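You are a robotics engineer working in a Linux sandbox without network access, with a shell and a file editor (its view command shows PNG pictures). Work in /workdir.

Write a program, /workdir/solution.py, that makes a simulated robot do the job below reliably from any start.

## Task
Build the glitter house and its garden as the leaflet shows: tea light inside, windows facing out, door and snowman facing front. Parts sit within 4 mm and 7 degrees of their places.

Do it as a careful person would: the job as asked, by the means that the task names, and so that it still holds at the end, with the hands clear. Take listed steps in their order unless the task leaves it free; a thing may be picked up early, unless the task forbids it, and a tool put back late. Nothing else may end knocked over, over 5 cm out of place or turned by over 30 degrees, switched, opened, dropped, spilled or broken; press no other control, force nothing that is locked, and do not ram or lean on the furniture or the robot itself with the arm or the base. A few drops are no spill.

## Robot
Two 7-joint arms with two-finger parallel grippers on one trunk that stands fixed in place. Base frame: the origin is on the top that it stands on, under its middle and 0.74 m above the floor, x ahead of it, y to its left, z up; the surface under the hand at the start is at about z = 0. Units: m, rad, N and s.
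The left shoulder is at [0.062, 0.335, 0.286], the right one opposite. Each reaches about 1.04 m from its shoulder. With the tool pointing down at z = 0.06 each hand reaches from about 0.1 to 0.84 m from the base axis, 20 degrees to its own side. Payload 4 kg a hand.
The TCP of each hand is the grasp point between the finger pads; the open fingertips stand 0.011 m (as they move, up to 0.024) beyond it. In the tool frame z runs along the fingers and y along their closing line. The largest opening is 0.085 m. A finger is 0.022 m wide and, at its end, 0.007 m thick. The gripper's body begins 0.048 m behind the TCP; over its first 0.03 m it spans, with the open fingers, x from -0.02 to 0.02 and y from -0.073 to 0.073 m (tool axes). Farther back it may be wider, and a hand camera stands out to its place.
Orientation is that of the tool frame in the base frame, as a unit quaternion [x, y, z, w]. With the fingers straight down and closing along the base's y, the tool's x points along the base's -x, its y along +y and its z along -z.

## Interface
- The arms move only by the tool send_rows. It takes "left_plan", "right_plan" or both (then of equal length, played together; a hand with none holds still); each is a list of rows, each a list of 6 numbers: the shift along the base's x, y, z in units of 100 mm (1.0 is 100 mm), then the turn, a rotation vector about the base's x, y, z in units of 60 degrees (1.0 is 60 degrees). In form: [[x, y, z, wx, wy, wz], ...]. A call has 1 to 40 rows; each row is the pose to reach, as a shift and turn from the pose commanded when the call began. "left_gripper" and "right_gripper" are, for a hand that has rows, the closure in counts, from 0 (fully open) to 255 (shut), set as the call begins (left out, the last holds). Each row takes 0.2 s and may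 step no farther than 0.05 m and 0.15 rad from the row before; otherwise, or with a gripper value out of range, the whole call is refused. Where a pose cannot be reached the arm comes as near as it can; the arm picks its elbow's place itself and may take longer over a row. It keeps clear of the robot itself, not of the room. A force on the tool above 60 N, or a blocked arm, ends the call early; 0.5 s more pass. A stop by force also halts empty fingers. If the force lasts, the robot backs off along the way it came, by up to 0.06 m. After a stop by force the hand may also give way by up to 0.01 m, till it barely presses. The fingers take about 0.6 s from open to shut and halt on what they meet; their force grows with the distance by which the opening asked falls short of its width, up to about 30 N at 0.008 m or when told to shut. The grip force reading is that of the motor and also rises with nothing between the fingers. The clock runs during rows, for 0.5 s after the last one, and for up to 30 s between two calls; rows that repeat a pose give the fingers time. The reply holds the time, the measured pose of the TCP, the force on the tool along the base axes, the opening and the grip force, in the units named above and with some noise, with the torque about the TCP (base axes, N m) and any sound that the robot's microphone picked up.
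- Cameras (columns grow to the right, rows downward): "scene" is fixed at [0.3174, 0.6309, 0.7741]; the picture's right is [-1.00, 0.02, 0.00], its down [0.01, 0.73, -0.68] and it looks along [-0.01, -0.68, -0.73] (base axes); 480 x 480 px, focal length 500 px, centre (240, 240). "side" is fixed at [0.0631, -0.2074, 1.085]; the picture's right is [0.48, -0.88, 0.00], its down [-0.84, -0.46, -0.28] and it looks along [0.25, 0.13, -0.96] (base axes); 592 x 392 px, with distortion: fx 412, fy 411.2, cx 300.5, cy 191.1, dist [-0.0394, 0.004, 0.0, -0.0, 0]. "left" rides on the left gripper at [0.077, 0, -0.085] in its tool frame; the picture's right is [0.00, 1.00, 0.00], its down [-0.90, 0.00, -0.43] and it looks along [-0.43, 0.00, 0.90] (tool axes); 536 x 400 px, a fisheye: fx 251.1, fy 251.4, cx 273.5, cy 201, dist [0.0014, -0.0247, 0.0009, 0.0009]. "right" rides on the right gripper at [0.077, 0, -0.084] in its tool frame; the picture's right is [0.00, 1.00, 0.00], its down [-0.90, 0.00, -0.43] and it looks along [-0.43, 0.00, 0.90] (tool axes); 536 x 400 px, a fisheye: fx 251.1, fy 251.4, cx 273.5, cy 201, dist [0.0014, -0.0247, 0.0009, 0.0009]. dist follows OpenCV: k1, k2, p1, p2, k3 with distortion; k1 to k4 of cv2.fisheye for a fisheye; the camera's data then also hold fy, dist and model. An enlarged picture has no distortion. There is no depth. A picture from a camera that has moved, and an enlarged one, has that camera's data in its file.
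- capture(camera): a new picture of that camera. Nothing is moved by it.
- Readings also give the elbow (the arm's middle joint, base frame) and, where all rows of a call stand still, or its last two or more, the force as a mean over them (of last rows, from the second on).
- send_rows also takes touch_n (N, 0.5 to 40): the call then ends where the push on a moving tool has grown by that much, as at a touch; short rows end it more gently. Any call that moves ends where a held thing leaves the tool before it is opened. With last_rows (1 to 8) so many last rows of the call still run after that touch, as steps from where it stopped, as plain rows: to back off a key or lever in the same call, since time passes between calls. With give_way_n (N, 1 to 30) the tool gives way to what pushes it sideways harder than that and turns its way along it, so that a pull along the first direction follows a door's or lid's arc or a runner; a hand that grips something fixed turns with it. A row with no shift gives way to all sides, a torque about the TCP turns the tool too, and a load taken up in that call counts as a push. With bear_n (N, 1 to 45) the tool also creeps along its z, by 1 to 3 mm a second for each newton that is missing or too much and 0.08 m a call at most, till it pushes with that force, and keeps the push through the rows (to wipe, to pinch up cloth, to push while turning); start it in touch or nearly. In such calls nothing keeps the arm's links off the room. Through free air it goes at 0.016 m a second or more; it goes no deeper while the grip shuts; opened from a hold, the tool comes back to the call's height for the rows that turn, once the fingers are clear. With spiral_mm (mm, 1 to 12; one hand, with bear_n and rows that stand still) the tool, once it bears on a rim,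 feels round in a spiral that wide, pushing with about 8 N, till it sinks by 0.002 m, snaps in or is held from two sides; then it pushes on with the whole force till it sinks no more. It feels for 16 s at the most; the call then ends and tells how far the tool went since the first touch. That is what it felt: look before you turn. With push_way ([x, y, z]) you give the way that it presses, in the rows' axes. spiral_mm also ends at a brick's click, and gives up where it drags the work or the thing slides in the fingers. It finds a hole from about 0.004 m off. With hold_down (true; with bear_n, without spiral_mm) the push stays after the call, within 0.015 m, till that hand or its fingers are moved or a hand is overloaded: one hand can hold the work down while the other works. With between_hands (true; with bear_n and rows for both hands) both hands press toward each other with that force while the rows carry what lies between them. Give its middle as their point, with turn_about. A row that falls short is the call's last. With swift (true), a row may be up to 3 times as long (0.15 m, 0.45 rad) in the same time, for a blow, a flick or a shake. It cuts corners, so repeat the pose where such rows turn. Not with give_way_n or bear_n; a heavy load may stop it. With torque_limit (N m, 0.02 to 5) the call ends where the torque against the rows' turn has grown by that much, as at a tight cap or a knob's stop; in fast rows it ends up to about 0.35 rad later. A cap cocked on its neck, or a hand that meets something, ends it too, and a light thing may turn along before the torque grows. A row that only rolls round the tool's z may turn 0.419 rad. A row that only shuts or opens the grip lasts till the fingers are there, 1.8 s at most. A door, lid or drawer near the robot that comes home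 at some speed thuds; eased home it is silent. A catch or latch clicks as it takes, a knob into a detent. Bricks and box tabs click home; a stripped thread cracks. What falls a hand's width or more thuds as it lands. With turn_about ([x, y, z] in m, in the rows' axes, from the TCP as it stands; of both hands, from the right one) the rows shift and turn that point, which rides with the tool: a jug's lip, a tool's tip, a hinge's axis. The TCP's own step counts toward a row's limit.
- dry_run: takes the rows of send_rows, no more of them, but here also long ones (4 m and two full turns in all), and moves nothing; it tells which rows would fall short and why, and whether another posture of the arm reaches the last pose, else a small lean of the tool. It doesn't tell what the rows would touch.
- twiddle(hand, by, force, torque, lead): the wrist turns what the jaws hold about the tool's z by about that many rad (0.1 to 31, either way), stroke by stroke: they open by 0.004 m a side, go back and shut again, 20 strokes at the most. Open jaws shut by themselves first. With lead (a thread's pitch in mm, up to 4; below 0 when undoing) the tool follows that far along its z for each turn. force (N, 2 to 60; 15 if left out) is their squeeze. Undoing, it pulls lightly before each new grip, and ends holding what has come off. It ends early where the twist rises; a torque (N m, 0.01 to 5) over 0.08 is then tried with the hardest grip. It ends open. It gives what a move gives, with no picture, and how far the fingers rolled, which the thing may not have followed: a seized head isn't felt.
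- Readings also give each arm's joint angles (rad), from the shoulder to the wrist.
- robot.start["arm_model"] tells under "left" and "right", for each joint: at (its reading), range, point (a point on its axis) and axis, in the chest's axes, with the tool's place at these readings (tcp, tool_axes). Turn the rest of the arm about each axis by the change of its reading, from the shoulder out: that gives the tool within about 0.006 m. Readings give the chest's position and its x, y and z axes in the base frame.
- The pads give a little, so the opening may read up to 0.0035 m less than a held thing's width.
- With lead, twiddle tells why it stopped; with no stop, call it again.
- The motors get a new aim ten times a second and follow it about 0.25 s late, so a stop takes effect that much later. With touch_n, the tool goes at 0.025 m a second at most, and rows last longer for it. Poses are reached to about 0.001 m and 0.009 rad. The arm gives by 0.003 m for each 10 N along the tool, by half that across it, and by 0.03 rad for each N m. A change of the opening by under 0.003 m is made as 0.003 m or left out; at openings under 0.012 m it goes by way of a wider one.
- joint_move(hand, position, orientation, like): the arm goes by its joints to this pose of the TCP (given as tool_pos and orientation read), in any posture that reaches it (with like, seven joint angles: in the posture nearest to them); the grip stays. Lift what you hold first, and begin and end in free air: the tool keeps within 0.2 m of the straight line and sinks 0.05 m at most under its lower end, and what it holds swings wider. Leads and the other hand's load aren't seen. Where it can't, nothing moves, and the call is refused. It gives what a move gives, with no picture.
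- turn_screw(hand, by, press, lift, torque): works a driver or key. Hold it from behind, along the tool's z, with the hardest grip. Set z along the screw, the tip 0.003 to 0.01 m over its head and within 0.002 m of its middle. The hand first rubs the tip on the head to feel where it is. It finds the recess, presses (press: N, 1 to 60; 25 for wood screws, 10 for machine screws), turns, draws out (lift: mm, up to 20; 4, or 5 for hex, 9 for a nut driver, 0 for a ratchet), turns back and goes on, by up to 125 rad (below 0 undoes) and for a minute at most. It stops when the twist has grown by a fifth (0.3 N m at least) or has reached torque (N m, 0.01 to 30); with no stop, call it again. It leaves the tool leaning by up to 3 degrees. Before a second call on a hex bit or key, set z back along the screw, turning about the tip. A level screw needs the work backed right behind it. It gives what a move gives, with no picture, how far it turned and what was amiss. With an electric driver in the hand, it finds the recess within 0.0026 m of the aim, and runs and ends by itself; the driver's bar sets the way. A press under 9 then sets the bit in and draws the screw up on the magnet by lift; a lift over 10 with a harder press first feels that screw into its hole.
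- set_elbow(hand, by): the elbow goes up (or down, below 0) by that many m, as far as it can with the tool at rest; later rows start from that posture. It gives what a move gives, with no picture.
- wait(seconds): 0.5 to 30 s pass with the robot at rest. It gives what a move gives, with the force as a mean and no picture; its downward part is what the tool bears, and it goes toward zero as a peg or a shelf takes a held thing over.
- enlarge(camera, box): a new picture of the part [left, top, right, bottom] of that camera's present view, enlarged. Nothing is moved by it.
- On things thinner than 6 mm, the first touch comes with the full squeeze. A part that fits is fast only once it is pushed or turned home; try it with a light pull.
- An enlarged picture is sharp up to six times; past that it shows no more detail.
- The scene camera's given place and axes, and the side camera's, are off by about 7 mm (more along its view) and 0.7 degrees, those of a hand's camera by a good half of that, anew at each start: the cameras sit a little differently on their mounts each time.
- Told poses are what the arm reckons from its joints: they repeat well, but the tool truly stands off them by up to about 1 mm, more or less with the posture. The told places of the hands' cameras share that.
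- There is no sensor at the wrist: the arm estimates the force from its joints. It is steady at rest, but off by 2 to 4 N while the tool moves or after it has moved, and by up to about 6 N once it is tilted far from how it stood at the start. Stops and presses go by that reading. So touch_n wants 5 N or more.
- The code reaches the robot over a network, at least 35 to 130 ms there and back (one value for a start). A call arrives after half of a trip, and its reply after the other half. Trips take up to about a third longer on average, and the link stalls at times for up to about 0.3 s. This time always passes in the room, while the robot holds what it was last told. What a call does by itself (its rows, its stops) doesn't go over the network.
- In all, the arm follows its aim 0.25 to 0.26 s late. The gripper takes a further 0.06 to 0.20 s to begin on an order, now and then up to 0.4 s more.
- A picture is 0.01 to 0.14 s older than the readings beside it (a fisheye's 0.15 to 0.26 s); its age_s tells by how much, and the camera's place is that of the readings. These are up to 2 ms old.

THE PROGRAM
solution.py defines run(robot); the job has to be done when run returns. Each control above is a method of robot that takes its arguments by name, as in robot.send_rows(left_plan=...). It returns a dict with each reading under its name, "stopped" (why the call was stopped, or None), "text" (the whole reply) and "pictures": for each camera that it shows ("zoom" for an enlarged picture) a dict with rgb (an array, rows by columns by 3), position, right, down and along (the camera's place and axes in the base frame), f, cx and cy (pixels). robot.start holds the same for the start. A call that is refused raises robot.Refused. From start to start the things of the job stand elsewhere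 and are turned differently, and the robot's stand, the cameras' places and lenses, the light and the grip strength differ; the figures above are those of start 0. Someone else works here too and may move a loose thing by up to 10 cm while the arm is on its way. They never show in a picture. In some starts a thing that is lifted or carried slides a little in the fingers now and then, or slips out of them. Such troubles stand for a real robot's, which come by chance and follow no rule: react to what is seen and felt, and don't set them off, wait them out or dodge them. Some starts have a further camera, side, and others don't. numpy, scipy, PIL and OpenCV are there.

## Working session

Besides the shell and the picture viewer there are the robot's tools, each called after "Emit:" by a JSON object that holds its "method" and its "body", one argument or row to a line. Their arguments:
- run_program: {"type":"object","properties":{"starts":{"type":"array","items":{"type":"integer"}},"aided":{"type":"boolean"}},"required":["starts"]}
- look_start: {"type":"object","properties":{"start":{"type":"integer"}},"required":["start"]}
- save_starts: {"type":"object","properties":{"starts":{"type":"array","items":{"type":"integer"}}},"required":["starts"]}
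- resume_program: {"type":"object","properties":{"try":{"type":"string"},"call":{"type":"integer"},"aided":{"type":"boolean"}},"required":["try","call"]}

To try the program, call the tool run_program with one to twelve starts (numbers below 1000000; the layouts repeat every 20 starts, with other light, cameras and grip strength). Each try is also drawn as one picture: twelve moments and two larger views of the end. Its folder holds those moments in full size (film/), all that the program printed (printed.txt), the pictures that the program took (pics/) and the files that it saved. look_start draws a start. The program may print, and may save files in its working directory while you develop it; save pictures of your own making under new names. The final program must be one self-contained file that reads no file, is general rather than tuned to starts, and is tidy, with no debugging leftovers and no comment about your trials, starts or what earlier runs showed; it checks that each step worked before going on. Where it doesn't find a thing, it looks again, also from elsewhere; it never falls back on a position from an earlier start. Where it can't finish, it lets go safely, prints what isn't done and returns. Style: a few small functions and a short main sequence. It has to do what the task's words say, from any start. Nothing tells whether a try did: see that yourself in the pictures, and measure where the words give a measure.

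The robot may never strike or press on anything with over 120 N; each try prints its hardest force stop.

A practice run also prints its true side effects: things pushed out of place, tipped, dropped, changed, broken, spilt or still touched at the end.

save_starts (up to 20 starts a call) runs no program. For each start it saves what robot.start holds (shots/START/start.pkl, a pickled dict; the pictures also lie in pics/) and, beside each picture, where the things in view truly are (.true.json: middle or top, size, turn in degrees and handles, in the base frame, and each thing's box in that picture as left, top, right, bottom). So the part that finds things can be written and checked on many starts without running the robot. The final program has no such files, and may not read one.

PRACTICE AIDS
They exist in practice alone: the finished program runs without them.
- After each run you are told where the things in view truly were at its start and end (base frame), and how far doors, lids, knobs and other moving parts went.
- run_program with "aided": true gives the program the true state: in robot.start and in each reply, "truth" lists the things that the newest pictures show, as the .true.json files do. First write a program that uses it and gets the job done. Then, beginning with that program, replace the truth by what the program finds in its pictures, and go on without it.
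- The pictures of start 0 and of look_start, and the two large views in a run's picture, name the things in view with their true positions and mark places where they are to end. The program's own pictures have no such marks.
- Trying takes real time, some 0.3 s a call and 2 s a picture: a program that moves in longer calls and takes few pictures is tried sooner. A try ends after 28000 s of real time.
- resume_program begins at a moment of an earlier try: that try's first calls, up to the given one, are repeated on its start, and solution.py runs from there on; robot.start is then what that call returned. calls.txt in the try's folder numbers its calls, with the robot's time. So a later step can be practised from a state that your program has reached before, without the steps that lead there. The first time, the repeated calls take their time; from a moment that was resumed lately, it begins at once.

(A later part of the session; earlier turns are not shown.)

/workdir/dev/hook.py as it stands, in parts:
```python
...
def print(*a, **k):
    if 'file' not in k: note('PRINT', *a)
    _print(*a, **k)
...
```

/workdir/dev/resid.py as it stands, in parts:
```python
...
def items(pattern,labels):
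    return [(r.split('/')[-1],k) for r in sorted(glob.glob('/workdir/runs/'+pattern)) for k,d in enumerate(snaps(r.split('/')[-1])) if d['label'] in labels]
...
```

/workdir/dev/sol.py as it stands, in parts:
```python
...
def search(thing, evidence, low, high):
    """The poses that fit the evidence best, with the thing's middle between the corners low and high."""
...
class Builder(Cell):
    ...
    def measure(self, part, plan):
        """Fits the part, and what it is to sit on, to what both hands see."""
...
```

```bash
cd /workdir; cat src/f_finding.py; cat dev/hook.py dev/snap.py dev/plan_at.py dev/lg.sh dev/lt.sh dev/ed.py
```

```text
# ---------------------------------------------------------------- looking for things

TOUR = [(450, 400, 330, 270, 0), (330, 0, 250, 230, 0), (220, 30, 250, 140, 10), (330, 130, 250, 50, 0),
        (190, 200, 300, 35, 30), (330, 470, 300, 110, 0), (240, 330, 320, 190, 15)]
TABLE_TOP = (0, -620), (620, 620)
WOBBLE = np.array([1, 1, 1, 0.2, 0.2, 0.2])  # how far a camera may be off its told pose


class Cell:
    """The two arms, and the things that they have found."""

    def __init__(self, robot):
        self.arms = [Arm(robot, "left"), Arm(robot, "right")]
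        self.table = Thing("table", Shape([(UNKNOWN, box((-50, 800), (-900, 900), (-20, 0)))]))
        self.base = Thing("base", base_shape())
        self.racks = [Thing("wall rack", rack_shape(220, 222)), Thing("tree rack", rack_shape(215, 213))]
        for rack in self.racks:
            rack.faint = True
        self.parts = kit(self.base, *self.racks)
        self.scene, self.lost = [], None

    def other(self, arm):
        return self.arms[arm is self.arms[0]]

    def load(self, arm):
        return next((part for part in self.parts if part.carrier is arm), None)

    def obstacles(self, arm, *but):
        other = self.other(arm)
        return [t for t in self.scene if t.carrier is not arm and t not in but] + trunk() + other.parts() * (other not in but)

    def hand(self, arm, gap=None):
        load = self.load(arm)
        return Hand(arm, gap or arm.gap, self.obstacles(arm), load and (load.shape, load.local))

    def rise(self, arm):
        hand = self.hand(arm)
        arm.glide(next(hand.ways_out(shifted(arm.T, 5 * UP)), shifted(arm.T, UP * (CRUISE - hand.lowest(arm.T)))), 20)

    def travel(self, arm, goal, gap=None):
        """Takes a hand to a pose if there is a clear way, and tells whether there was."""
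        if gap and gap > arm.gap + 5 and self.hand(arm, gap).clearance(arm.T, 10) < 10:
            self.rise(arm)
        route = next((r for r in itertools.islice(self.hand(arm, gap).routes(arm.T, goal), 3) if arm.reaches(r)), None)
        if route:
            arm.go(route, gap)
        return bool(route)

    def park(self, *arms):
        """Takes free hands home, the higher one first."""
        def away(arm):
            return self.load(arm) is None and norm(arm.T - arm.home) > 3

        arms = sorted(filter(away, arms), key=lambda arm: -arm.T[2, 3])
        for arm in arms:
            self.travel(arm, arm.home)
        for arm in arms:
            if away(arm) and not self.travel(arm, arm.home):
                self.rise(arm)
            if away(arm) or norm(arm.elbow - arm.raised_elbow(arm.home)) > 70:
                arm.reset_posture()

    def view(self, arm, point, radius):
        return View(arm.picture(point, radius), arm, [p for a in self.arms for p in a.parts()] + trunk())

    def tour(self):
        """Wide views of the whole table."""
        views = []
        for arm in self.arms:
            self.park(self.other(arm))
            for x, y, z, yaw, pitch in TOUR * (self.load(arm) is None):
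                if self.travel(arm, tool_pose(x, y * arm.sign, z, yaw * arm.sign, pitch), OPEN):
                    views.append(self.view(arm, moved(arm.camera(), np.array([0, -100, 300])), 400))
        return views

    def face(self, thing, arms, unlike=(), hidden_by=(), axis=None):
        """Takes a free hand to where its camera sees most of a thing, and returns its arm.

        It looks from another side than the cameras at the poses unlike, and if it can, along a level axis.
        """
        middle, options = thing.middle(), []
        screens = [t for t in self.scene if t.name != thing.name and t.carrier not in self.arms] + [thing, *hidden_by, *trunk()]
        for azimuth, slope, farther in itertools.product(range(0, 360, 20), (20, 38, 52, 63), (0, 100)):
            toward = pose(yaw=azimuth, pitch=slope)[:3, 2]
            eye = middle + toward * (230 + farther + thing.shape.radius)
            seen = np.mean(in_sight(thing, eye, screens, 150)[2])
            amiss = farther / 5 + sum(max(0, 75 - angle(toward, unit(T[:3, 3] - middle))) for T in unlike)
            if axis is not None:
                amiss += (min(angle(unit(toward[:2]), way * unit(axis[:2])) for way in (1, -1)) / 11) ** 2
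            for arm, aside in itertools.product([a for a in arms if self.load(a) is None], (0, -25, 25)):
                T = tool_pose(*eye, azimuth + 180 + aside, slope - 33) @ frame(-arm.mount[:3, 3])
                way = norm((arm.waypoint(T)[0] - arm.waypoint(arm.T)[0]) / (50, 50, 50, 15, 15, 15))
                options.append((-40 * np.log(seen + 0.005) + amiss + way + arm.effort(T) + abs(aside) / 3 + abs(slope - 42) / 4, (arm, T)))

        def crowding(option):
            arm, T = option
            if Hand(arm, OPEN, [*self.obstacles(arm), *hidden_by]).clearance(T, 25) < 25:
                return np.inf
            links = arm.links(T, arm.raised_elbow(T))
            return 2 * (15 - min((links.distance(t.shape, t.T, 15) for t in hidden_by), default=15))

        for arm, T in itertools.islice(best_first(options, crowding), 40):
            self.park(self.other(arm))
            if self.travel(arm, T, OPEN):
                return arm
        raise Trouble(f"no place to see the {thing.name} from")

    def look_at(self, thing, margin, unlike=()):
        return self.view(self.face(thing, self.arms, [view.T for view in unlike]), thing.middle(), thing.shape.radius + margin)

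    def check(self, thing, views):
        """Fits a thing, and what it sits on, to views; it has to be about where it was thought to be."""
        carrier = [(thing.carrier, (2, 2, 0.5, 0, 0, 1))] if isinstance(thing.carrier, Thing) else []
        if track(views, carrier + [(thing, np.multiply(thing.freedom, 0.15 if carrier else 0.3))], self.scene, [([v], WOBBLE) for v in views[1:]]):
            raise Lost(thing)

    def spot(self, thing, views, region=TABLE_TOP, ruled_out=()):
        """Puts a thing where it fits the views best, and tells how well that is."""
        self.scene += [t for t in (thing, *self.parts) if (t is thing or t.rides_on(thing)) and t not in self.scene]
        evidence = Evidence(thing, views, self.scene, ruled_out)
        thing.T = search(thing, evidence, *region)[0]
        return evidence.agreement(thing.T)

    def with_riders(self, thing):
        """What to fit so that a thing moves as one with all that sits in it."""
        return [(t, np.zeros(6)) for t in self.scene if t.carrier is thing] + [(thing, thing.freedom)]

    def fit_closely(self, thing, views):
        """Fits a thing to views of it from near its present place, and tells whether its edges and colours are there."""
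        place, cameras, fits = thing.middle()[:2], [view.local for view in views], []
        for T in [thing.T, *distinct(search(thing, Evidence(thing, views, self.scene), place - 14, place + 14), thing.shape)[:3]]:
            thing.T = T
            edges = max(fit(views, self.with_riders(thing), self.scene, (5, 2.5, 1.2, 0.6), [([v], WOBBLE) for v in views]))
            fits.append((edges, colour_fit(thing, views, self.scene), thing.T))
            for view, camera in zip(views, cameras):
                view.local = camera
        edges, colours, thing.T = max(fits, key=lambda found: found[0] + found[1] / 3)
        return edges > 0.68 and colours > 0.25

    def examine(self, thing):
        """Tells whether a thing is about where it was spotted, by a close look from two sides."""
        spotted, views = thing.T, []
        for _ in range(2):
            views.append(self.look_at(thing, 22, views))
            found = self.fit_closely(thing, views)
            if not found:
                thing.T = spotted
        return found

    def find(self, thing, views, region=TABLE_TOP):
        """Looks closely at the likeliest places in the views till the thing is found."""
        ruled_out = []
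        for _ in range(3):
            if self.spot(thing, views, region, ruled_out) < 0.02 and ruled_out:
                break
            if self.examine(thing):
                thing.settle()
                return True
            ruled_out.append(thing.middle())
        return False

    def find_again(self, thing):
        """Looks for a thing round its last place, and then all over the table."""
        for arm in filter(self.load, self.arms):
            self.travel(arm, arm.home)
        if isinstance(thing.carrier, Thing):
            self.find_again(thing.carrier)
        thing.put(thing.T)
        first = self.look_at(thing, 140)
        near = thing.middle()[:2] - 140, thing.middle()[:2] + 140
        if not self.find(thing, [first, self.look_at(thing, 140, [first])], near) and not self.find(thing, self.tour()):
            raise Trouble(f"the {thing.name} is nowhere to be seen")

    def calibrate(self, views):
        """Finds the base, and by it each camera's white and how it is truly turned on the hand."""
        groups = [(arm, [view for view in views if view.arm is arm]) for arm in self.arms]
        self.spot(self.base, views)
        for windows in ((12, 8, 4, 2), (2, 1, 0.6)):
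            share, = refine(views, [(self.base, (20, 20, 0, 0, 0, 5))], self.scene, windows, [(own, (0, 0, 0, 0.5, 0.5, 0.5)) for _, own in groups])
        if share < 0.5:
            return False
        for arm, own in groups:
            balance_white(arm, own, self.base)
            arm.correction = inv(own[0].told) @ own[0].local
        return True

    def mark(self, thing, views, region=TABLE_TOP):
        """Notes roughly where a thing stands that is only to be kept clear of."""
        if self.spot(thing, views, region) < 0.25:
            self.scene.remove(thing)
        else:
            refine(views, [(thing, (30, 40, 0, 0, 0, 12))], self.scene, (40, 20, 10, 5))

    def find_base(self):
        """Tours the table till the base is found, and returns the views."""
        for _ in range(2):
            views, self.scene = self.tour(), []
            for arm in self.arms:
                balance_white(arm, [view for view in views if view.arm is arm])
            leaflet, tray = Thing("leaflet", leaflet_shape()), Thing("tray", tray_shape())
            self.mark(leaflet, views)
            if self.calibrate(views):
                self.mark(tray, views, ((0, -850), (620, 850)))
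                tray.shape = Shape([(UNKNOWN, box((-141, 141), (-123, 123), (0, 70)))], 10)
                wall = pose(max(self.base.T[0, 3] + 350, leaflet.T[0, 3] + 228))
                self.scene.append(Thing("room wall", Shape([(CREAM, box((0, 50), (-900, 900), (0, 700)))]), wall))
                return views
        raise Trouble("the base is nowhere to be seen")

    def survey(self):
        for arm in self.arms:
            arm.locate_camera()
            arm.glide(shifted(arm.T, UP * (330 - arm.T[2, 3])), 46)
            arm.reset_posture()
        views = self.find_base()
        for rack in reversed(self.racks):
            if self.spot(rack, views) < 0.12:
                self.find_again(rack)
            refine(views, self.with_riders(rack), self.scene, (8, 4, 2, 1))
        loose = sorted((part for part in self.parts if part.carrier is None), key=lambda part: -part.shape.radius)
        for part in loose:
            self.spot(part, views)
        for part in loose:
            if not self.examine(part):
                self.find_again(part)


# ---- development hook: logs only
import pickle, sys, time, traceback
LOG, SNAPS, STATE = open('log.txt', 'w'), [], {'t': 0, 'n': 0, 'truth': {}, 'cell': None}
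NAMES = {'tea light': 'battery tea light', 'roof': 'house roof', 'base': 'snowy base', 'left wall': 'side wall', 'right wall': 'side wall', 'left fence': 'picket fence', 'right fence': 'picket fence'}
def note(*a): print(f"{STATE['n']:4d} {STATE['t']:6.1f}", *a, file=LOG, flush=True)
def v6(T): return np.round(np.r_[T[:3, 3], Rotation.from_matrix(T[:3, :3]).as_rotvec(degrees=True)], 1).tolist()
def true_off(t):
    name = NAMES.get(t.name, t.name.replace('left ', '').replace('right ', ''))
    c = [q for q in STATE['truth'] if q['name'] == name]
    if not c: return ''
    m = moved(t.T, t.shape.middle * ((0, 0, 1) if 'head' in name else 1)); q = min(c, key=lambda q: norm(np.array(q['centre']) * 1000 - m))
    return f"true{np.round(np.array(q['centre']) * 1000 - m, 1).tolist()} y{q['yaw']}/{np.degrees(np.arctan2(t.T[1, 0], t.T[0, 0])):.0f} t{q['tilt']}/{angle(t.T[:3, 2], UP):.1f}"
_call = Arm.call
def call(self, control, **k):
    try: r = _call(self, control, **k)
    except Trouble as e: note('REFUSED', str(e)[:200]); raise
    STATE['n'] += 1; STATE['t'] = r.get('t', STATE['t'])
    if control == 'enlarge': STATE['truth'] = r.get('truth', {})
    if control == 'dry_run' and 'fall short' in r['text']: note('  dry:', r['text'][:170])
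    if control in ('send_rows', 'joint_move'):
        s = self.side; snd = [l for l in r['text'].split('\n') if 'sound' in l or 'hear' in l]
        rows = k.get(s + '_plan')
        if rows:
            w = np.array(rows[-1]); G = frame(self.T[:3, 3] + w[:3] * 100, Rotation.from_rotvec(w[3:] * np.pi / 3).as_matrix() @ self.T[:3, :3])
            A = frame(np.array(r[s + '_tool_pos']) * 1000, Rotation.from_quat(r[s + '_orientation']).as_matrix())
            if not r['stopped'] and (norm((G - A)[:3, 3]) > 3 or turn_between(G, A) > 2): note('  SHORT', np.round((A - G)[:3, 3], 1), round(turn_between(G, A), 1), np.round(np.degrees(r[s + '_joint angles'])), len(rows))
        if r['stopped'] or snd or 'touch_n' in k or k.get(s + '_gripper') == 255 or control == 'joint_move':
            note(' ', control, s, 'gap', round(r[s + '_finger_gap'] * 1000, 1), 'F', r[s + '_force'], 'z', round(r[s + '_tool_pos'][2] * 1000, 1), r['stopped'] or '', snd or '')
    return r
Arm.call = call
def snap(label, views, free, scene, windows, loose):
    things = list(scene) + [t for t, _ in free if t not in scene]
    vs = [dict(jpg=cv2.imencode('.jpg', v.raw, [1, 96, cv2.IMWRITE_JPEG_SAMPLING_FACTOR, cv2.IMWRITE_JPEG_SAMPLING_FACTOR_444])[1], told=v.told, local=v.local, mount=v.mount, f=v.f, centre=v.centre, side=v.arm.side, white=v.arm.white, state=getattr(v, 'state', None)) for v in views]
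    SNAPS.append(dict(truth=STATE['truth'], label=label, n=STATE['n'], views=vs, things=[(t.name, t.T, t.carrier.name if isinstance(t.carrier, Thing) else None) for t in things],
                      free=[(t.name, s) for t, s in free], windows=windows, loose=[([views.index(v) for v in g], s) for g, s in loose]))
_view = Cell.view
def view(self, *a):
    v = _view(self, *a); v.state = [(b.T, b.gap, b.elbow) for b in self.arms]; STATE['cell'] = self; return v
Cell.view = view
_refine = refine
def refine(views, free, scene, windows=(5, 2.5, 1.2, 0.6), loose=()):
    fr = sys._getframe(1)
    while fr.f_code.co_name in ('fit', 'track'): fr = fr.f_back
    label = fr.f_code.co_name.replace('fit_closely', 'examine'); before = [t.T for t, _ in free]; cams = [g[0].T for g, _ in loose]
    new = not (SNAPS and STATE.get('last') is views[-1])
    if new and (len(views) < 5 or label == 'calibrate'): snap(label, views, free, scene, windows, loose)
    STATE['last'] = views[-1]
    out = _refine(views, free, scene, windows, loose)
    p = free[-1][0]; rel = ''
    if label == 'measure':
        plan = fr.f_locals['plan']; w = v6(inv(plan.support.T @ plan.seat) @ p.T); rel = f' seat{w[:5] if p.round else w}'
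    if label == 'locate_camera': note('camera', v6(inv(views[0].told) @ views[0].local), round(out[0], 2))
    elif label != 'examine': note(f'#{len(SNAPS) - 1}', label + '!WIDE' * (windows[0] == 15), ' | '.join(f"{t.name} {s:.2f}" + (f" d{v6(inv(b) @ t.T)} {true_off(t)}" if t is p else f" {true_off(t).split(' y')[0]}") for (t, _), b, s in zip(free, before, out)) + rel)
    else: STATE.setdefault('edges', []).append(round(float(out[-1]), 2))
    return out
def logged(cls, name, text):
    old = getattr(cls, name)
    def new(self, *a, **k):
        try: r = old(self, *a, **k)
        except Trouble as e: note(name, 'RAISED', type(e).__name__, getattr(e.args[0], 'name', e.args[0])); raise
        note(name, text(self, r, *a)); return r
    setattr(cls, name, new)
_spot = Cell.spot
def spot(self, thing, views, *a):
    if STATE.get('spotted') is not views[-1] and self.parts[0] in self.scene and len(views) < 5: snap('spot', views, [(thing, thing.freedom)], self.scene, (5, 2, 1), [])
    STATE['spotted'] = views[-1]
    return _spot(self, thing, views, *a)
Cell.spot = spot
logged(Cell, 'spot', lambda s, r, t, *a: f'#{len(SNAPS) - 1} {t.name} {r:.2f} {v6(t.T)}')
logged(Cell, 'fit_closely', lambda s, r, t, v: f"#{len(SNAPS) - 1} examine {t.name} {max(STATE.pop('edges'))} {len(v)}v {r} col {colour_fit(t, v, s.scene):.2f} {v6(t.T)} {true_off(t)}")
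def plan_text(t, p):
    if not p: return f'{t.name} NONE'
    rest = p.giver.seat if p.giver else t.T
    return (f"HANDOVER [{plan_text(t, p.giver)}] " if p.giver else '') + f"{t.name} {p.arm.side} on {p.support.name} lean {angle((rest @ p.grip.T)[:3, 2], -UP):.0f}/{angle((p.support.T @ p.seat @ p.grip.T)[:3, 2], -UP):.0f} grip {np.round(moved(p.grip.T, UP * (fingertip(p.grip.width) - 11))).tolist()}"
logged(Planner, 'choose', lambda s, p: plan_text(s.part, p))
logged(Builder, 'inspect', lambda s, r: r)
logged(Builder, 'lower', lambda s, r, t, p, h, g: f'{h}->{g[-1][2, 3]}')
logged(Builder, 'pick', lambda s, r, t, p: t.name)
logged(Builder, 'place', lambda s, r, t, p: t.name)
logged(Builder, 'install', lambda s, r, t: f'{t.name} DONE')
_print = print
def print(*a, **k):
    if 'file' not in k: note('PRINT', *a)
    _print(*a, **k)
logged(Cell, 'find_again', lambda s, r, t: t.name)
_run = run
def run(robot):
    t0 = time.time()
    try: _run(robot)
    except Exception: note(traceback.format_exc()); print(traceback.format_exc()[-400:])
    finally:
        pickle.dump(SNAPS, open('snaps.pkl', 'wb')); note('END real', round(time.time() - t0), 'cpu', round(time.process_time()))
from draw import *
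import pickle,glob,functools
class R: start=pickle.load(open('/workdir/shots/0/start.pkl','rb'))
CELL=S.Cell(R)
SHAPES={t.name:t.shape for t in [CELL.base,*CELL.racks,*CELL.parts,CELL.table]}
SHAPES.update({'leaflet':S.leaflet_shape(),'tray':S.Shape([(S.UNKNOWN,S.box((-141,141),(-123,123),(0,70)))],10),'room wall':S.Shape([(S.CREAM,S.box((0,50),(-900,900),(0,700)))])})
@functools.lru_cache(20)
def snaps(run): return pickle.load(open(glob.glob(f'/workdir/runs/{run}/snaps.pkl')[0],'rb'))
class Snap:
    def __init__(s,run,k):
        d=s.d=snaps(run)[k]; s.label=d['label']; s.views=[]; arms={h:S.Arm(R,h) for h in('left','right')}
        for q in d['views']:
            for a,(T,g,e) in zip(arms.values(),q['state']): a.T,a.gap,a.elbow=T,g,e
            v=S.View.__new__(S.View); v.raw=cv2.imdecode(q['jpg'],1); v.f,v.centre=q['f'],q['centre']
            if 'axes' in q: v.told=arms[q['side']].T; v.mount=S.inv(v.told)@q['told']@S.frame((0,0,0),q['axes']); v.local=q['T']@S.frame((0,0,0),q['axes'])@S.inv(v.mount)
            else: v.told,v.mount,v.local=q['told'],q['mount'],q['local']
            v.size=np.array(v.raw.shape[1::-1])
            v.arm=arms[q['side']]; v.arm.white=q['white']; v.robot_parts=[p for a in arms.values() for p in a.parts()]+S.trunk(); v.state=q['state']; s.views.append(v)
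        s.arms=arms; s.by={n:S.Thing(n,SHAPES[n],T) for n,T,c in d['things']}
        for p in CELL.parts:
            if p.name in s.by: s.by[p.name].rests,s.by[p.name].freedom,s.by[p.name].round=p.rests,p.freedom,p.round
        for n,T,c in d['things']:
            if c in s.by: s.by[n].put(T,s.by[c])
        s.scene=list(s.by.values()); s.free=[(s.by[n],sp) for n,sp in d['free']]; s.loose=[([s.views[i] for i in g],sp) for g,sp in d['loose']]; s.windows=d['windows']
    def refine(s): return S.refine(s.views,s.free,s.scene,s.windows,s.loose)
    def show(s,size=760,things=None,crop=None,plain=False): return [overlay(v,[] if plain else things or [t for t,_ in s.free],s.scene,size,crop=crop) for v in s.views]
def zoom(v,things,scene,point,r,size=500,gamma=0.75):
    c=v.project(np.array(point,float)); k=size/(2*r*v.scale(np.array(point)))
    M=np.array([[-k,0,size/2+k*c[0]],[0,-k,size/2+k*c[1]]]); im=cv2.warpAffine((255*(v.raw/255.)**gamma).astype(np.uint8),M,(size,size),flags=cv2.INTER_CUBIC)
    for t in things:
        for q in S.visible_edges(v,t,scene,4000)[1]: cv2.circle(im,tuple(np.round((M@np.r_[q,1])*16).astype(int).tolist()),20,(0,255,255),-1,cv2.LINE_AA,4)
    return im
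if __name__=='__main__':
    ims=[]
    for a in sys.argv[2:]:
        run,k=(sys.argv[1],a) if ':' not in a else a.split(':')
        s=Snap(run,int(k)); print(s.label,np.round(s.refine(),2)); ims+=s.show(760 if len(sys.argv)<4 else 500)
    sheet(ims,2 if len(ims)<3 else 4 if len(ims)>6 or len(ims)==4 else 3)
# plan for a part in the scene of a snap: plan_at.py RUN k part
import sys,os; A=sys.argv[1:]; sys.argv[1:]=[]
from fake import *
from snap import snaps,SHAPES
def builder(run,k):
    class R: start=pickle.load(open('/workdir/shots/0/start.pkl','rb'))
    b=FB(R); by={t.name:t for t in [b.base,*b.racks,*b.parts]}; things=snaps(run)[k]['things']
    for n,T,c in things:
        t=by.setdefault(n,S.Thing(n,SHAPES[n])); t.put(T); b.scene.append(t)
    for n,T,c in things:
        if c in by: by[n].put(T,by[c])
    for a in b.arms: a.reset_posture()
    return b,by
if __name__=='__main__':
    b,by=builder(A[0],int(A[1])); print([(n,t.T[:2,3].round().tolist()) for n,t in by.items() if n in('leaflet','base','wall rack')]); b.install(by[A[2]])
# dev/lg.sh RUN from-pattern count : compact log excerpt
grep -m1 -A${3:-20} -- "$2" runs/$1/log.txt | sed -e 's/, /,/g' -e 's/-0\.0\b/0/g' -e 's/\b0\.0\b/0/g' -e 's/send_rows //' -e 's/measure //' -e 's/  */ /g' -e 's/; the commanded pose.*//' -e 's/stopped in row/row/' | cut -c1-${4:-230}
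# dev/lt.sh RUN t0 t1 [width] : compact log excerpt by robot time
awk -v a=$2 -v b=$3 '$2>=a && $2<=b' runs/$1/log.txt | sed -e 's/, /,/g' -e 's/-0\.0\b/0/g' -e 's/\b0\.0\b/0/g' -e 's/send_rows //' -e 's/measure //' -e 's/  */ /g' -e 's/; the commanded pose.*//' -e 's/stopped in row/row/' -e 's/ ([a-z]* hand): the force on the tool changed by as much as was asked/ TOUCH/' -e 's/ tree half//g' | cut -c1-${4:-200}
def sub(f,a,b,n=1):
    f=f if '/' in f else [p for p in __import__('glob').glob('/workdir/src/*.py') if p.split('/')[-1].startswith(f)][0]
    s=open(f).read(); assert a in s,(f,a); open(f,'w').write(s.replace(a,b) if n==0 else s.replace(a,b,n))
def between(f,a,b,new):
    f=f if '/' in f else [p for p in __import__('glob').glob('/workdir/src/*.py') if p.split('/')[-1].startswith(f)][0]
    s=open(f).read(); i=s.index(a); j=s.index(b,i+1) if b else len(s); open(f,'w').write(s[:i]+new+s[j:])
```

```bash
cd /workdir; ls runs | tail -12; grep -n "teal" runs/022_start39/log.txt | sed -e 's/, /,/g' -e 's/-0\.0\b/0/g' -e 's/\b0\.0\b/0/g' -e 's/ tree half//g' -e 's/  */ /g' | cut -c1-230 | head -50
```

```text
020_start21
021_start21
022_start21
022_start22
022_start25
022_start28
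022_start30
022_start34
022_start36
022_start37
022_start38
022_start39
14: 51 82.2 #1 survey left green 0.76 true[-0.2,0.4,0] | right green 0.78 true[-0.2,0.8,0] | left teal 0.73 true[-0.1,0.3,0] | right teal 0.75 true[-0.1,0.8,0] | street lamp 0.74 true[-0.3,0.8,0.4] | tree rack 0.36 d[0.3,0,0,0,0,-
153: 358 614.6 choose left teal left on left green lean 0/0 grip [-16.0,0,79.0]
154: 362 623.1 #62 check tree rack 0.65 | left teal 0.88 d[-0.4,0.6,0,0.1,0.1,0] true[-1.4,-2.3,-0.1] y-87.0/-87 t0/0.1
156: 366 629.5 pick left teal
158: 374 640.8 #64 measure base 0.75 true[-1.2,-0.1,0] | left green 0.51 true[-1.5,0,0.1] | left teal 0.97 d[2.0,0,-1.1,0,0.6,0] true[-1.1,0.3,0.9] y-10.0/-10 t0/0.1 seat[2.5,0.7,134.2,-0.3,-0.1,0]
159: 377 643.5 #65 measure base 0.75 true[-1.1,-0.2,0] | left green 0.59 true[-1.4,-0.1,0.4] | left teal 0.97 d[0.4,0,-0.1,0,-0.4,0] true[-0.8,0,0.9] y-10.0/-10 t0/0.4 seat[0.9,-0.8,110.5,-0.1,-0.4,0]
162: 381 649.5 #66 measure base 0.74 true[-1.1,0.2,0.1] | left green 0.72 true[-1.5,0.2,0.7] | left teal 0.96 d[0.2,0,-0.1,0,0,0] true[-1.2,-0.2,1.0] y-10.0/-10 t0/0.4 seat[-0.7,0.4,55.7,0.5,0.2,0.1]
164: 383 649.5 #67 measure base 0.70 true[-1.2,0.3,0] | left green 0.72 true[-1.6,0.2,0.7] | left teal 0.97 d[0,0,-0.1,0,0,0] true[-1.2,-0.2,1.0] y-10.0/-10 t0/0.4 seat[-0.7,0.4,55.7,0.5,0.3,0.1]
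167: 387 655.6 #68 measure base 0.75 true[-1.0,0.1,0.1] | left green 0.68 true[-1.1,0.2,0.9] | left teal 0.93 d[-0.5,0,-0.4,0,0,0] true[-1.2,0.6,0.8] y-11.0/-11 t0/0.2 seat[0.1,-0.5,18.1,-0.2,0,-0.3]
169: 389 655.6 #69 measure base 0.80 true[-1.0,0.1,0.1] | left green 0.67 true[-1.1,0.2,0.9] | left teal 0.92 d[0,0,0,0,0,0] true[-1.2,0.6,0.8] y-11.0/-11 t0/0.2 seat[0.1,-0.5,18.2,-0.2,0.1,-0.3]
172: 393 665.5 #70 measure base 0.75 true[-0.8,0.1,0.3] | left green 0.82 true[-1.0,0,1.0] | left teal 0.91 d[-0.4,0,0,0,0,0] true[-0.8,-0.3,1.0] y-10.0/-10 t0/0.2 seat[-0.2,0.4,0,0.1,0,0.2]
174: 397 669.7 #71 measure base 0.77 true[-1.0,0.4,0.1] | left green 0.71 true[-1.3,0.2,0.8] | left teal 0.93 d[0.4,0,0,0.1,0.1,-0.6] true[-1.3,-0.1,0.9] y-10.0/-11 t0/0.2 seat[-0.1,0.5,-0.1,0.3,0,-0.3]
175: 397 669.7 place left teal
176: 397 669.7 install left teal DONE
177: 402 679.0 choose right teal left on right green lean 0/0 grip [-16.0,0,79.0]
178: 406 686.5 #72 check tree rack 0.45 | right teal 0.58 d[-0.3,-0.1,0.1,0,-0.2,0.4] true[-1.3,-2.3,-0.1] y-87.0/-87 t0/0.2
180: 410 692.7 pick right teal
182: 418 702.0 #74 measure base 0.71 true[-2.4,-0.3,-0.2] | right green 0.59 true[-1.4,0,-0.4] | right teal 0.70 d[2.2,0,-4.0,0,-1.0,0] true[-1.5,-0.6,-17.4] y-10.0/-10 t1/1.2 seat[2.2,-0.5,131.0,0.3,-1.2,0.2]
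183: 421 704.5 #75 measure base 0.72 true[-2.0,0.1,-0.2] | right green 0.66 true[-1.1,0.3,-0.2] | right teal 0.70 d[0.1,0,-3.3,0,-0.4,0] true[-0.8,0,-14.1] y-11.0/-10 t0/0.4 seat[0,-0.2,106.9,0,-0.3,-0.2]
184: 424 706.5 #76 measure base 0.72 true[-1.9,0,0] | right green 0.66 true[-1.1,0.3,0.1] | right teal 0.70 d[0.1,0,-0.2,0,-0.2,0] true[-0.5,-0.3,-14.3] y-10.0/-10 t1/0.5 seat[0.5,0.2,110.5,-0.3,0,0.4]
187: 428 712.6 #77 measure base 0.77 true[-1.8,0.3,0.1] | right green 0.67 true[-1.5,0.5,0.4] | right teal 0.68 d[0.1,0,0.5,0,-0.4,0] true[-1.0,0,-14.0] y-11.0/-10 t0/0.7 seat[0.1,0.5,56.5,0.4,-0.1,-0.2]
189: 430 712.6 #78 measure base 0.79 true[-1.8,0.3,0.2] | right green 0.66 true[-1.4,0.4,0.6] | right teal 0.70 d[0.2,0,0.1,0,-0.2,0] true[-0.9,0,-14.1] y-11.0/-10 t0/1.0 seat[0.3,0.5,56.7,0.4,-0.3,-0.2]
192: 434 718.9 #79 measure base 0.77 true[-1.7,0.1,0.1] | right green 0.77 true[-0.7,-0.4,0.6] | right teal 0.69 d[0,0,-0.3,0,0,0] true[-0.8,-0.6,-14.5] y-11.0/-10 t1/0.5 seat[0.4,0,18.2,-0.1,-0.3,-0.1]
194: 436 718.9 #80 measure base 0.79 true[-1.7,0.1,0.1] | right green 0.77 true[-0.7,-0.5,0.6] | right teal 0.66 d[-0.1,0,0,0,0.1,0] true[-0.8,-0.6,-14.5] y-11.0/-10 t1/0.4 seat[0.4,0.1,18.2,-0.1,-0.3,0]
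197: 440 728.6 #81 measure base 0.78 true[-1.7,0.8,0.1] | right green 0.73 true[-0.5,0.6,0.6] | right teal 0.51 d[-0.7,0,0.2,0,1.1,0] true[-0.3,1.0,-12.9] y-9.0/-10 t1/0.9 seat[-0.9,-0.9,14.6,-0.7,0.9,0.4]
198: 443 730.6 #82 measure base 0.77 true[-1.8,0.1,0.2] | right green 0.78 true[-0.7,0.4,0.8] | right teal 0.62 d[0.8,0,0.8,0,-1.1,0] true[-0.5,0,-14.2] y-10.0/-11 t1/0.1 seat[-0.3,0.4,19.0,0.2,0.1,-0.1]
201: 447 739.2 #83 measure base 0.77 true[-0.8,0.5,0.2] | right green 0.79 true[-0.6,-0.1,0.8] | right teal 0.66 d[0.8,0,-0.1,0,-0.5,0] true[-0.8,0.5,-13.9] y-11.0/-11 t0/0.5 seat[-0.5,0.4,14.7,0.2,-0.4,-0.1]
202: 450 741.1 #84 measure base 0.77 true[-0.8,0.2,0.1] | right green 0.76 true[-1.1,-0.2,0.7] | right teal 0.49 d[-0.1,0,0.5,0,0,0] true[-0.9,-1.1,-14.1] y-11.0/-11 t1/0.5 seat[0.2,1.3,17.9,0.9,-0.7,-0.1]
205: 454 749.8 #85 measure base 0.78 true[-0.6,0.6,0.2] | right green 0.81 true[-0.6,0.8,0.8] | right teal 0.54 d[0.5,0,0,0,-0.5,0] true[-0.1,0.3,-14.1] y-10.0/-10 t1/1.3 seat[-0.2,-0.5,14.9,-0.9,-0.5,0.3]
206: 457 751.7 #86 measure base 0.76 true[-0.6,1.1,0.2] | right green 0.80 true[-0.6,1.4,0.8] | right teal 0.61 d[0,0,0.2,0,-0.2,0] true[-0.4,1.0,-14.7] y-10.0/-11 t1/1.3 seat[0,-0.7,18.5,-1.1,-0.4,-0.3]
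209: 461 760.3 #87 measure base 0.76 true[-0.8,0.8,0.1] | right green 0.76 true[-1.3,0.8,0.8] | right teal 0.46 d[-0.9,0,0.1,0,0.9,0] true[-1.3,1.3,-14.5] y-10.0/-11 t2/0.7 seat[-0.1,-0.9,15.3,-0.5,0,-0.3]
210: 464 762.3 #88 measure base 0.78 true[-0.7,1.0,0.1] | right green 0.79 true[-1.4,0.6,0.7] | right teal 0.65 d[1.2,0,0.1,0,-1.0,0] true[-0.6,0.4,-14.2] y-10.0/-10 t1/0.4 seat[0.4,0.1,17.8,-0.1,-0.5,0.1]
213: 468 771.0 #89 measure base 0.76 true[-0.5,1.0,0.2] | right green 0.79 true[-1.2,1.0,0.7] | right teal 0.61 d[0.8,0,-0.8,0,-0.1,0] true[-0.8,0.8,-13.2] y-10.0/-10 t1/0.6 seat[-1.2,0,13.9,-0.2,0.8,0]
216: 470 778.7 PRINT right teal: it catches on its way in
218: 474 782.6 choose right teal left on right green lean 4/3 grip [-16.0,0,86.0]
220: 482 792.8 #91 measure base 0.74 true[-1.1,0.2,0.2] | right green 0.64 true[-1.8,-0.4,0.7] | right teal 0.73 d[0.4,0,1.3,0,-0.2,0] true[-0.5,0.5,-14.4] y-10.0/-10 t0/0.5 seat[0.5,-0.9,133.2,0.5,-0.2,0.2]
221: 485 795.6 #92 measure base 0.75 true[-1.0,0.2,0.3] | right green 0.68 true[-1.7,-0.3,0.8] | right teal 0.69 d[0.4,0,-1.9,0,0,0] true[-0.9,0,-12.5] y-10.0/-10 t0/0.1 seat[0.1,0.7,105.2,0.2,0.2,0.1]
224: 489 801.5 #93 measure base 0.76 true[-0.9,0.4,0.3] | right green 0.63 true[-1.7,0,0.8] | right teal 0.71 d[-0.2,0,-0.1,0,0,0] true[-1.5,0.2,-12.4] y-11.0/-11 t0/0.4 seat[0.2,-0.4,56.2,-0.3,-0.2,-0.3]
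226: 491 801.5 #94 measure base 0.76 true[-0.9,0.5,0.2] | right green 0.65 true[-1.7,0,0.7] | right teal 0.70 d[0,0,0,0,0,0] true[-1.5,0.2,-12.4] y-11.0/-11 t0/0.4 seat[0.1,-0.4,56.1,-0.3,-0.2,-0.3]
229: 495 807.8 #95 measure base 0.79 true[-0.9,0.6,0.1] | right green 0.80 true[-1.7,0,0.6] | right teal 0.62 d[0,0,0.2,0,0,0] true[-0.9,-0.3,-12.3] y-10.0/-10 t0/0.1 seat[0,0.5,17.9,0.3,0.2,0.1]
231: 497 807.8 #96 measure base 0.77 true[-0.8,0.6,0] | right green 0.80 true[-1.7,0,0.6] | right teal 0.60 d[-0.1,0,0.1,0,0,0] true[-0.8,-0.3,-12.4] y-10.0/-10 t0/0.1 seat[0,0.5,17.9,0.3,0.1,0.2]
234: 501 817.4 #97 measure base 0.80 true[-0.9,0.6,0.2] | right green 0.79 true[-1.4,0.6,0.7] | right teal 0.64 d[0.3,0,1.4,0,-0.7,0] true[-0.6,0.8,-14.2] y-10.0/-11 t1/1.0 seat[-0.1,-0.5,14.9,-0.2,-0.7,0]
235: 504 819.4 #98 measure base 0.80 true[-0.8,1.1,0.1] | right green 0.76 true[-0.6,0.5,0.6] | right teal 0.59 d[0.4,0,0.2,0,-0.4,0] true[-0.6,0.9,-14.1] y-10.0/-11 t1/1.4 seat[0,-0.1,19.8,-0.5,-1.1,-0.1]
238: 508 828.1 #99 measure base 0.81 true[-0.9,0.4,0.1] | right green 0.79 true[-0.7,-0.1,0.7] | right teal 0.64 d[0.5,0,0.1,0,-0.4,0] true[-1.0,-0.1,-14.1] y-10.0/-10 t0/0.8 seat[-0.1,-0.1,14.8,0.1,-0.6,0.3]
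239: 511 830.1 #100 measure base 0.79 true[-0.9,0.4,0.2] | right green 0.77 true[-1.0,0,0.8] | right teal 0.63 d[0.3,0,0.2,0,-0.4,0] true[-0.7,0.5,-14.4] y-11.0/-11 t1/0.5 seat[0.2,0.3,18.2,0,-0.8,-0.2]
242: 515 838.6 #101 measure base 0.80 true[-0.9,0.4,0.1] | right green 0.80 true[-1.5,0.3,0.7] | right teal 0.52 d[0.8,0,0.1,0,-0.4,0] true[-0.2,0.8,-14.3] y-10.0/-11 t1/0.4 seat[0,-0.7,15.1,-0.3,-0.2,-0.2]
243: 518 840.6 #102 measure base 0.80 true[-1.0,0.5,0.2] | right green 0.78 true[-1.4,0.6,0.8] | right teal 0.55 d[0.2,0,0.2,0,-0.1,0] true[-0.5,1.1,-14.8] y-10.0/-10 t1/0.1 seat[0.6,-0.6,17.6,-0.3,-0.7,0.3]
246: 522 849.2 #103 measure base 0.79 true[-0.9,0.6,0.1] | right green 0.76 true[-0.6,0.2,0.7] | right teal 0.46 d[-0.4,0,0.5,0,0,0] true[-0.8,1.0,-15.2] y-10.0/-11 t2/0.2 seat[0.9,-1.2,15.9,-0.8,-0.9,-0.2]
247: 525 851.1 #104 measure base 0.80 true[-0.5,1.0,0.2] | right green 0.81 true[-0.6,0.8,0.7] | right teal 0.66 d[0,0,-0.2,0,-0.1,0] true[-0.9,0.7,-14.6] y-10.0/-11 t2/0.8 seat[0.4,0.2,18.3,0.1,-0.6,-0.2]
250: 529 859.6 #105 measure base 0.80 true[-0.7,0.8,0.2] | right green 0.79 true[-0.9,0.9,0.7] | right teal 0.42 d[3.0,0,-0.1,0,-1.9,0] true[-0.8,1.1,-14.2] y-10.0/-10 t1/0.3 seat[0.4,-0.3,14.8,-0.2,-0.6,0.2]
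```

```bash
cd /workdir; cat > dev/shares.py <<'E'
import re,glob,sys,collections,numpy as np
D=collections.defaultdict(list)
for f in sorted(g for r in sys.argv[1:] for g in glob.glob(f'/workdir/runs/{r}_start*/log.txt')):
    for l in open(f):
        m=re.search(r'#(\d+) measure(!WIDE)? .*?([a-z ]+) (\d\.\d\d) d\[([^\]]*)\] true\[([^\]]*)\]',l)
        if m:
            n=m[3].strip().replace('left ','').replace('right ',''); d=np.array(eval(m[5])); e=np.array(eval(m[6]))
            D[n].append((float(m[4]),np.linalg.norm(e),f.split('/')[-2],m[1],d,e))
for n,v in D.items():
    ok=[s for s,e,*_ in v if e<6]; bad=[(r,k,s,round(e)) for s,e,r,k,*_ in v if e>=6]
    print(n,len(ok),np.percentile(ok,[0,5,25,50,75]).round(2),'bad',len(bad),bad[:5])
    for s,e,r,k,d,t in v:
        if np.linalg.norm(d[:3])>5 or np.linalg.norm(d[3:])>8: print('     slide',r,k,s,d,t)
E
python3 dev/shares.py 022 | cut -c1-220
```

```text
tea light 36 [0.59 0.67 0.76 0.8  0.84] bad 0 []
back wall 40 [0.72 0.74 0.82 0.89 0.92] bad 0 []
door wall 36 [0.56 0.7  0.78 0.84 0.86] bad 0 []
wall 111 [0.7  0.8  0.88 0.92 0.95] bad 0 []
roof 36 [0.76 0.77 0.84 0.9  0.92] bad 0 []
     slide 022_start28 46 0.83 [-0.   1.9 -5.9  2.3  0.  -0. ] [ 0.5 -0.6 -0.6]
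     slide 022_start37 46 0.93 [ 3.2 -0.  -5.9  0.  -2.3  0. ] [1.1 0.3 0. ]
green tree half 71 [0.63 0.74 0.82 0.85 0.89] bad 3 [('022_start22', '59', 0.52, 15), ('022_start22', '60', 0.56, 14), ('022_start22', '61', 0.39, 13)]
     slide 022_start22 59 0.52 [-0.3  0.  -6.1  0.  -0.  -0. ] [  0.2  -0.2 -15.2]
     slide 022_start22 61 0.82 [ -0.  -0. -14.   0.  -0.   0.] [ 0.6 -0.5 -0.1]
teal tree half 254 [0.71 0.79 0.86 0.91 0.97] bad 40 [('022_start36', '64', 0.43, 15), ('022_start36', '66', 0.5, 14), ('022_start36', '67', 0.5, 14), ('022_start36', '69', 0.44, 12), ('022_start36', '70', 0.47, 8)]
     slide 022_start22 71 0.85 [ 7.7  0.  -3.4  0.  -4.3  0. ] [ 0.3  0.4 -0.1]
     slide 022_start36 71 0.94 [-4.   0.  -6.7 -0.   0.5  0. ] [0.5 2.8 0.1]
     slide 022_start37 64 0.86 [ 4.7 -0.  -3.2  0.  -3.3  0. ] [1.3 0.1 0.1]
street lamp 32 [0.67 0.71 0.74 0.76 0.8 ] bad 0 []
snowman body 36 [0.68 0.73 0.83 0.88 0.9 ] bad 0 []
     slide 022_start25 95 0.92 [ -1.1  -4.5  -2.3 -10.7  -0.1   0. ] [-0.4 -1.  -0.2]
snowman head 99 [0.72 0.75 0.87 0.9  0.93] bad 0 []
fence 80 [0.5  0.65 0.81 0.86 0.89] bad 0 []
     slide 022_start37 116 0.86 [-3.2  3.5 -1.6  1.6  1.7  0.3] [-2.2 -1.6  1.3]
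```

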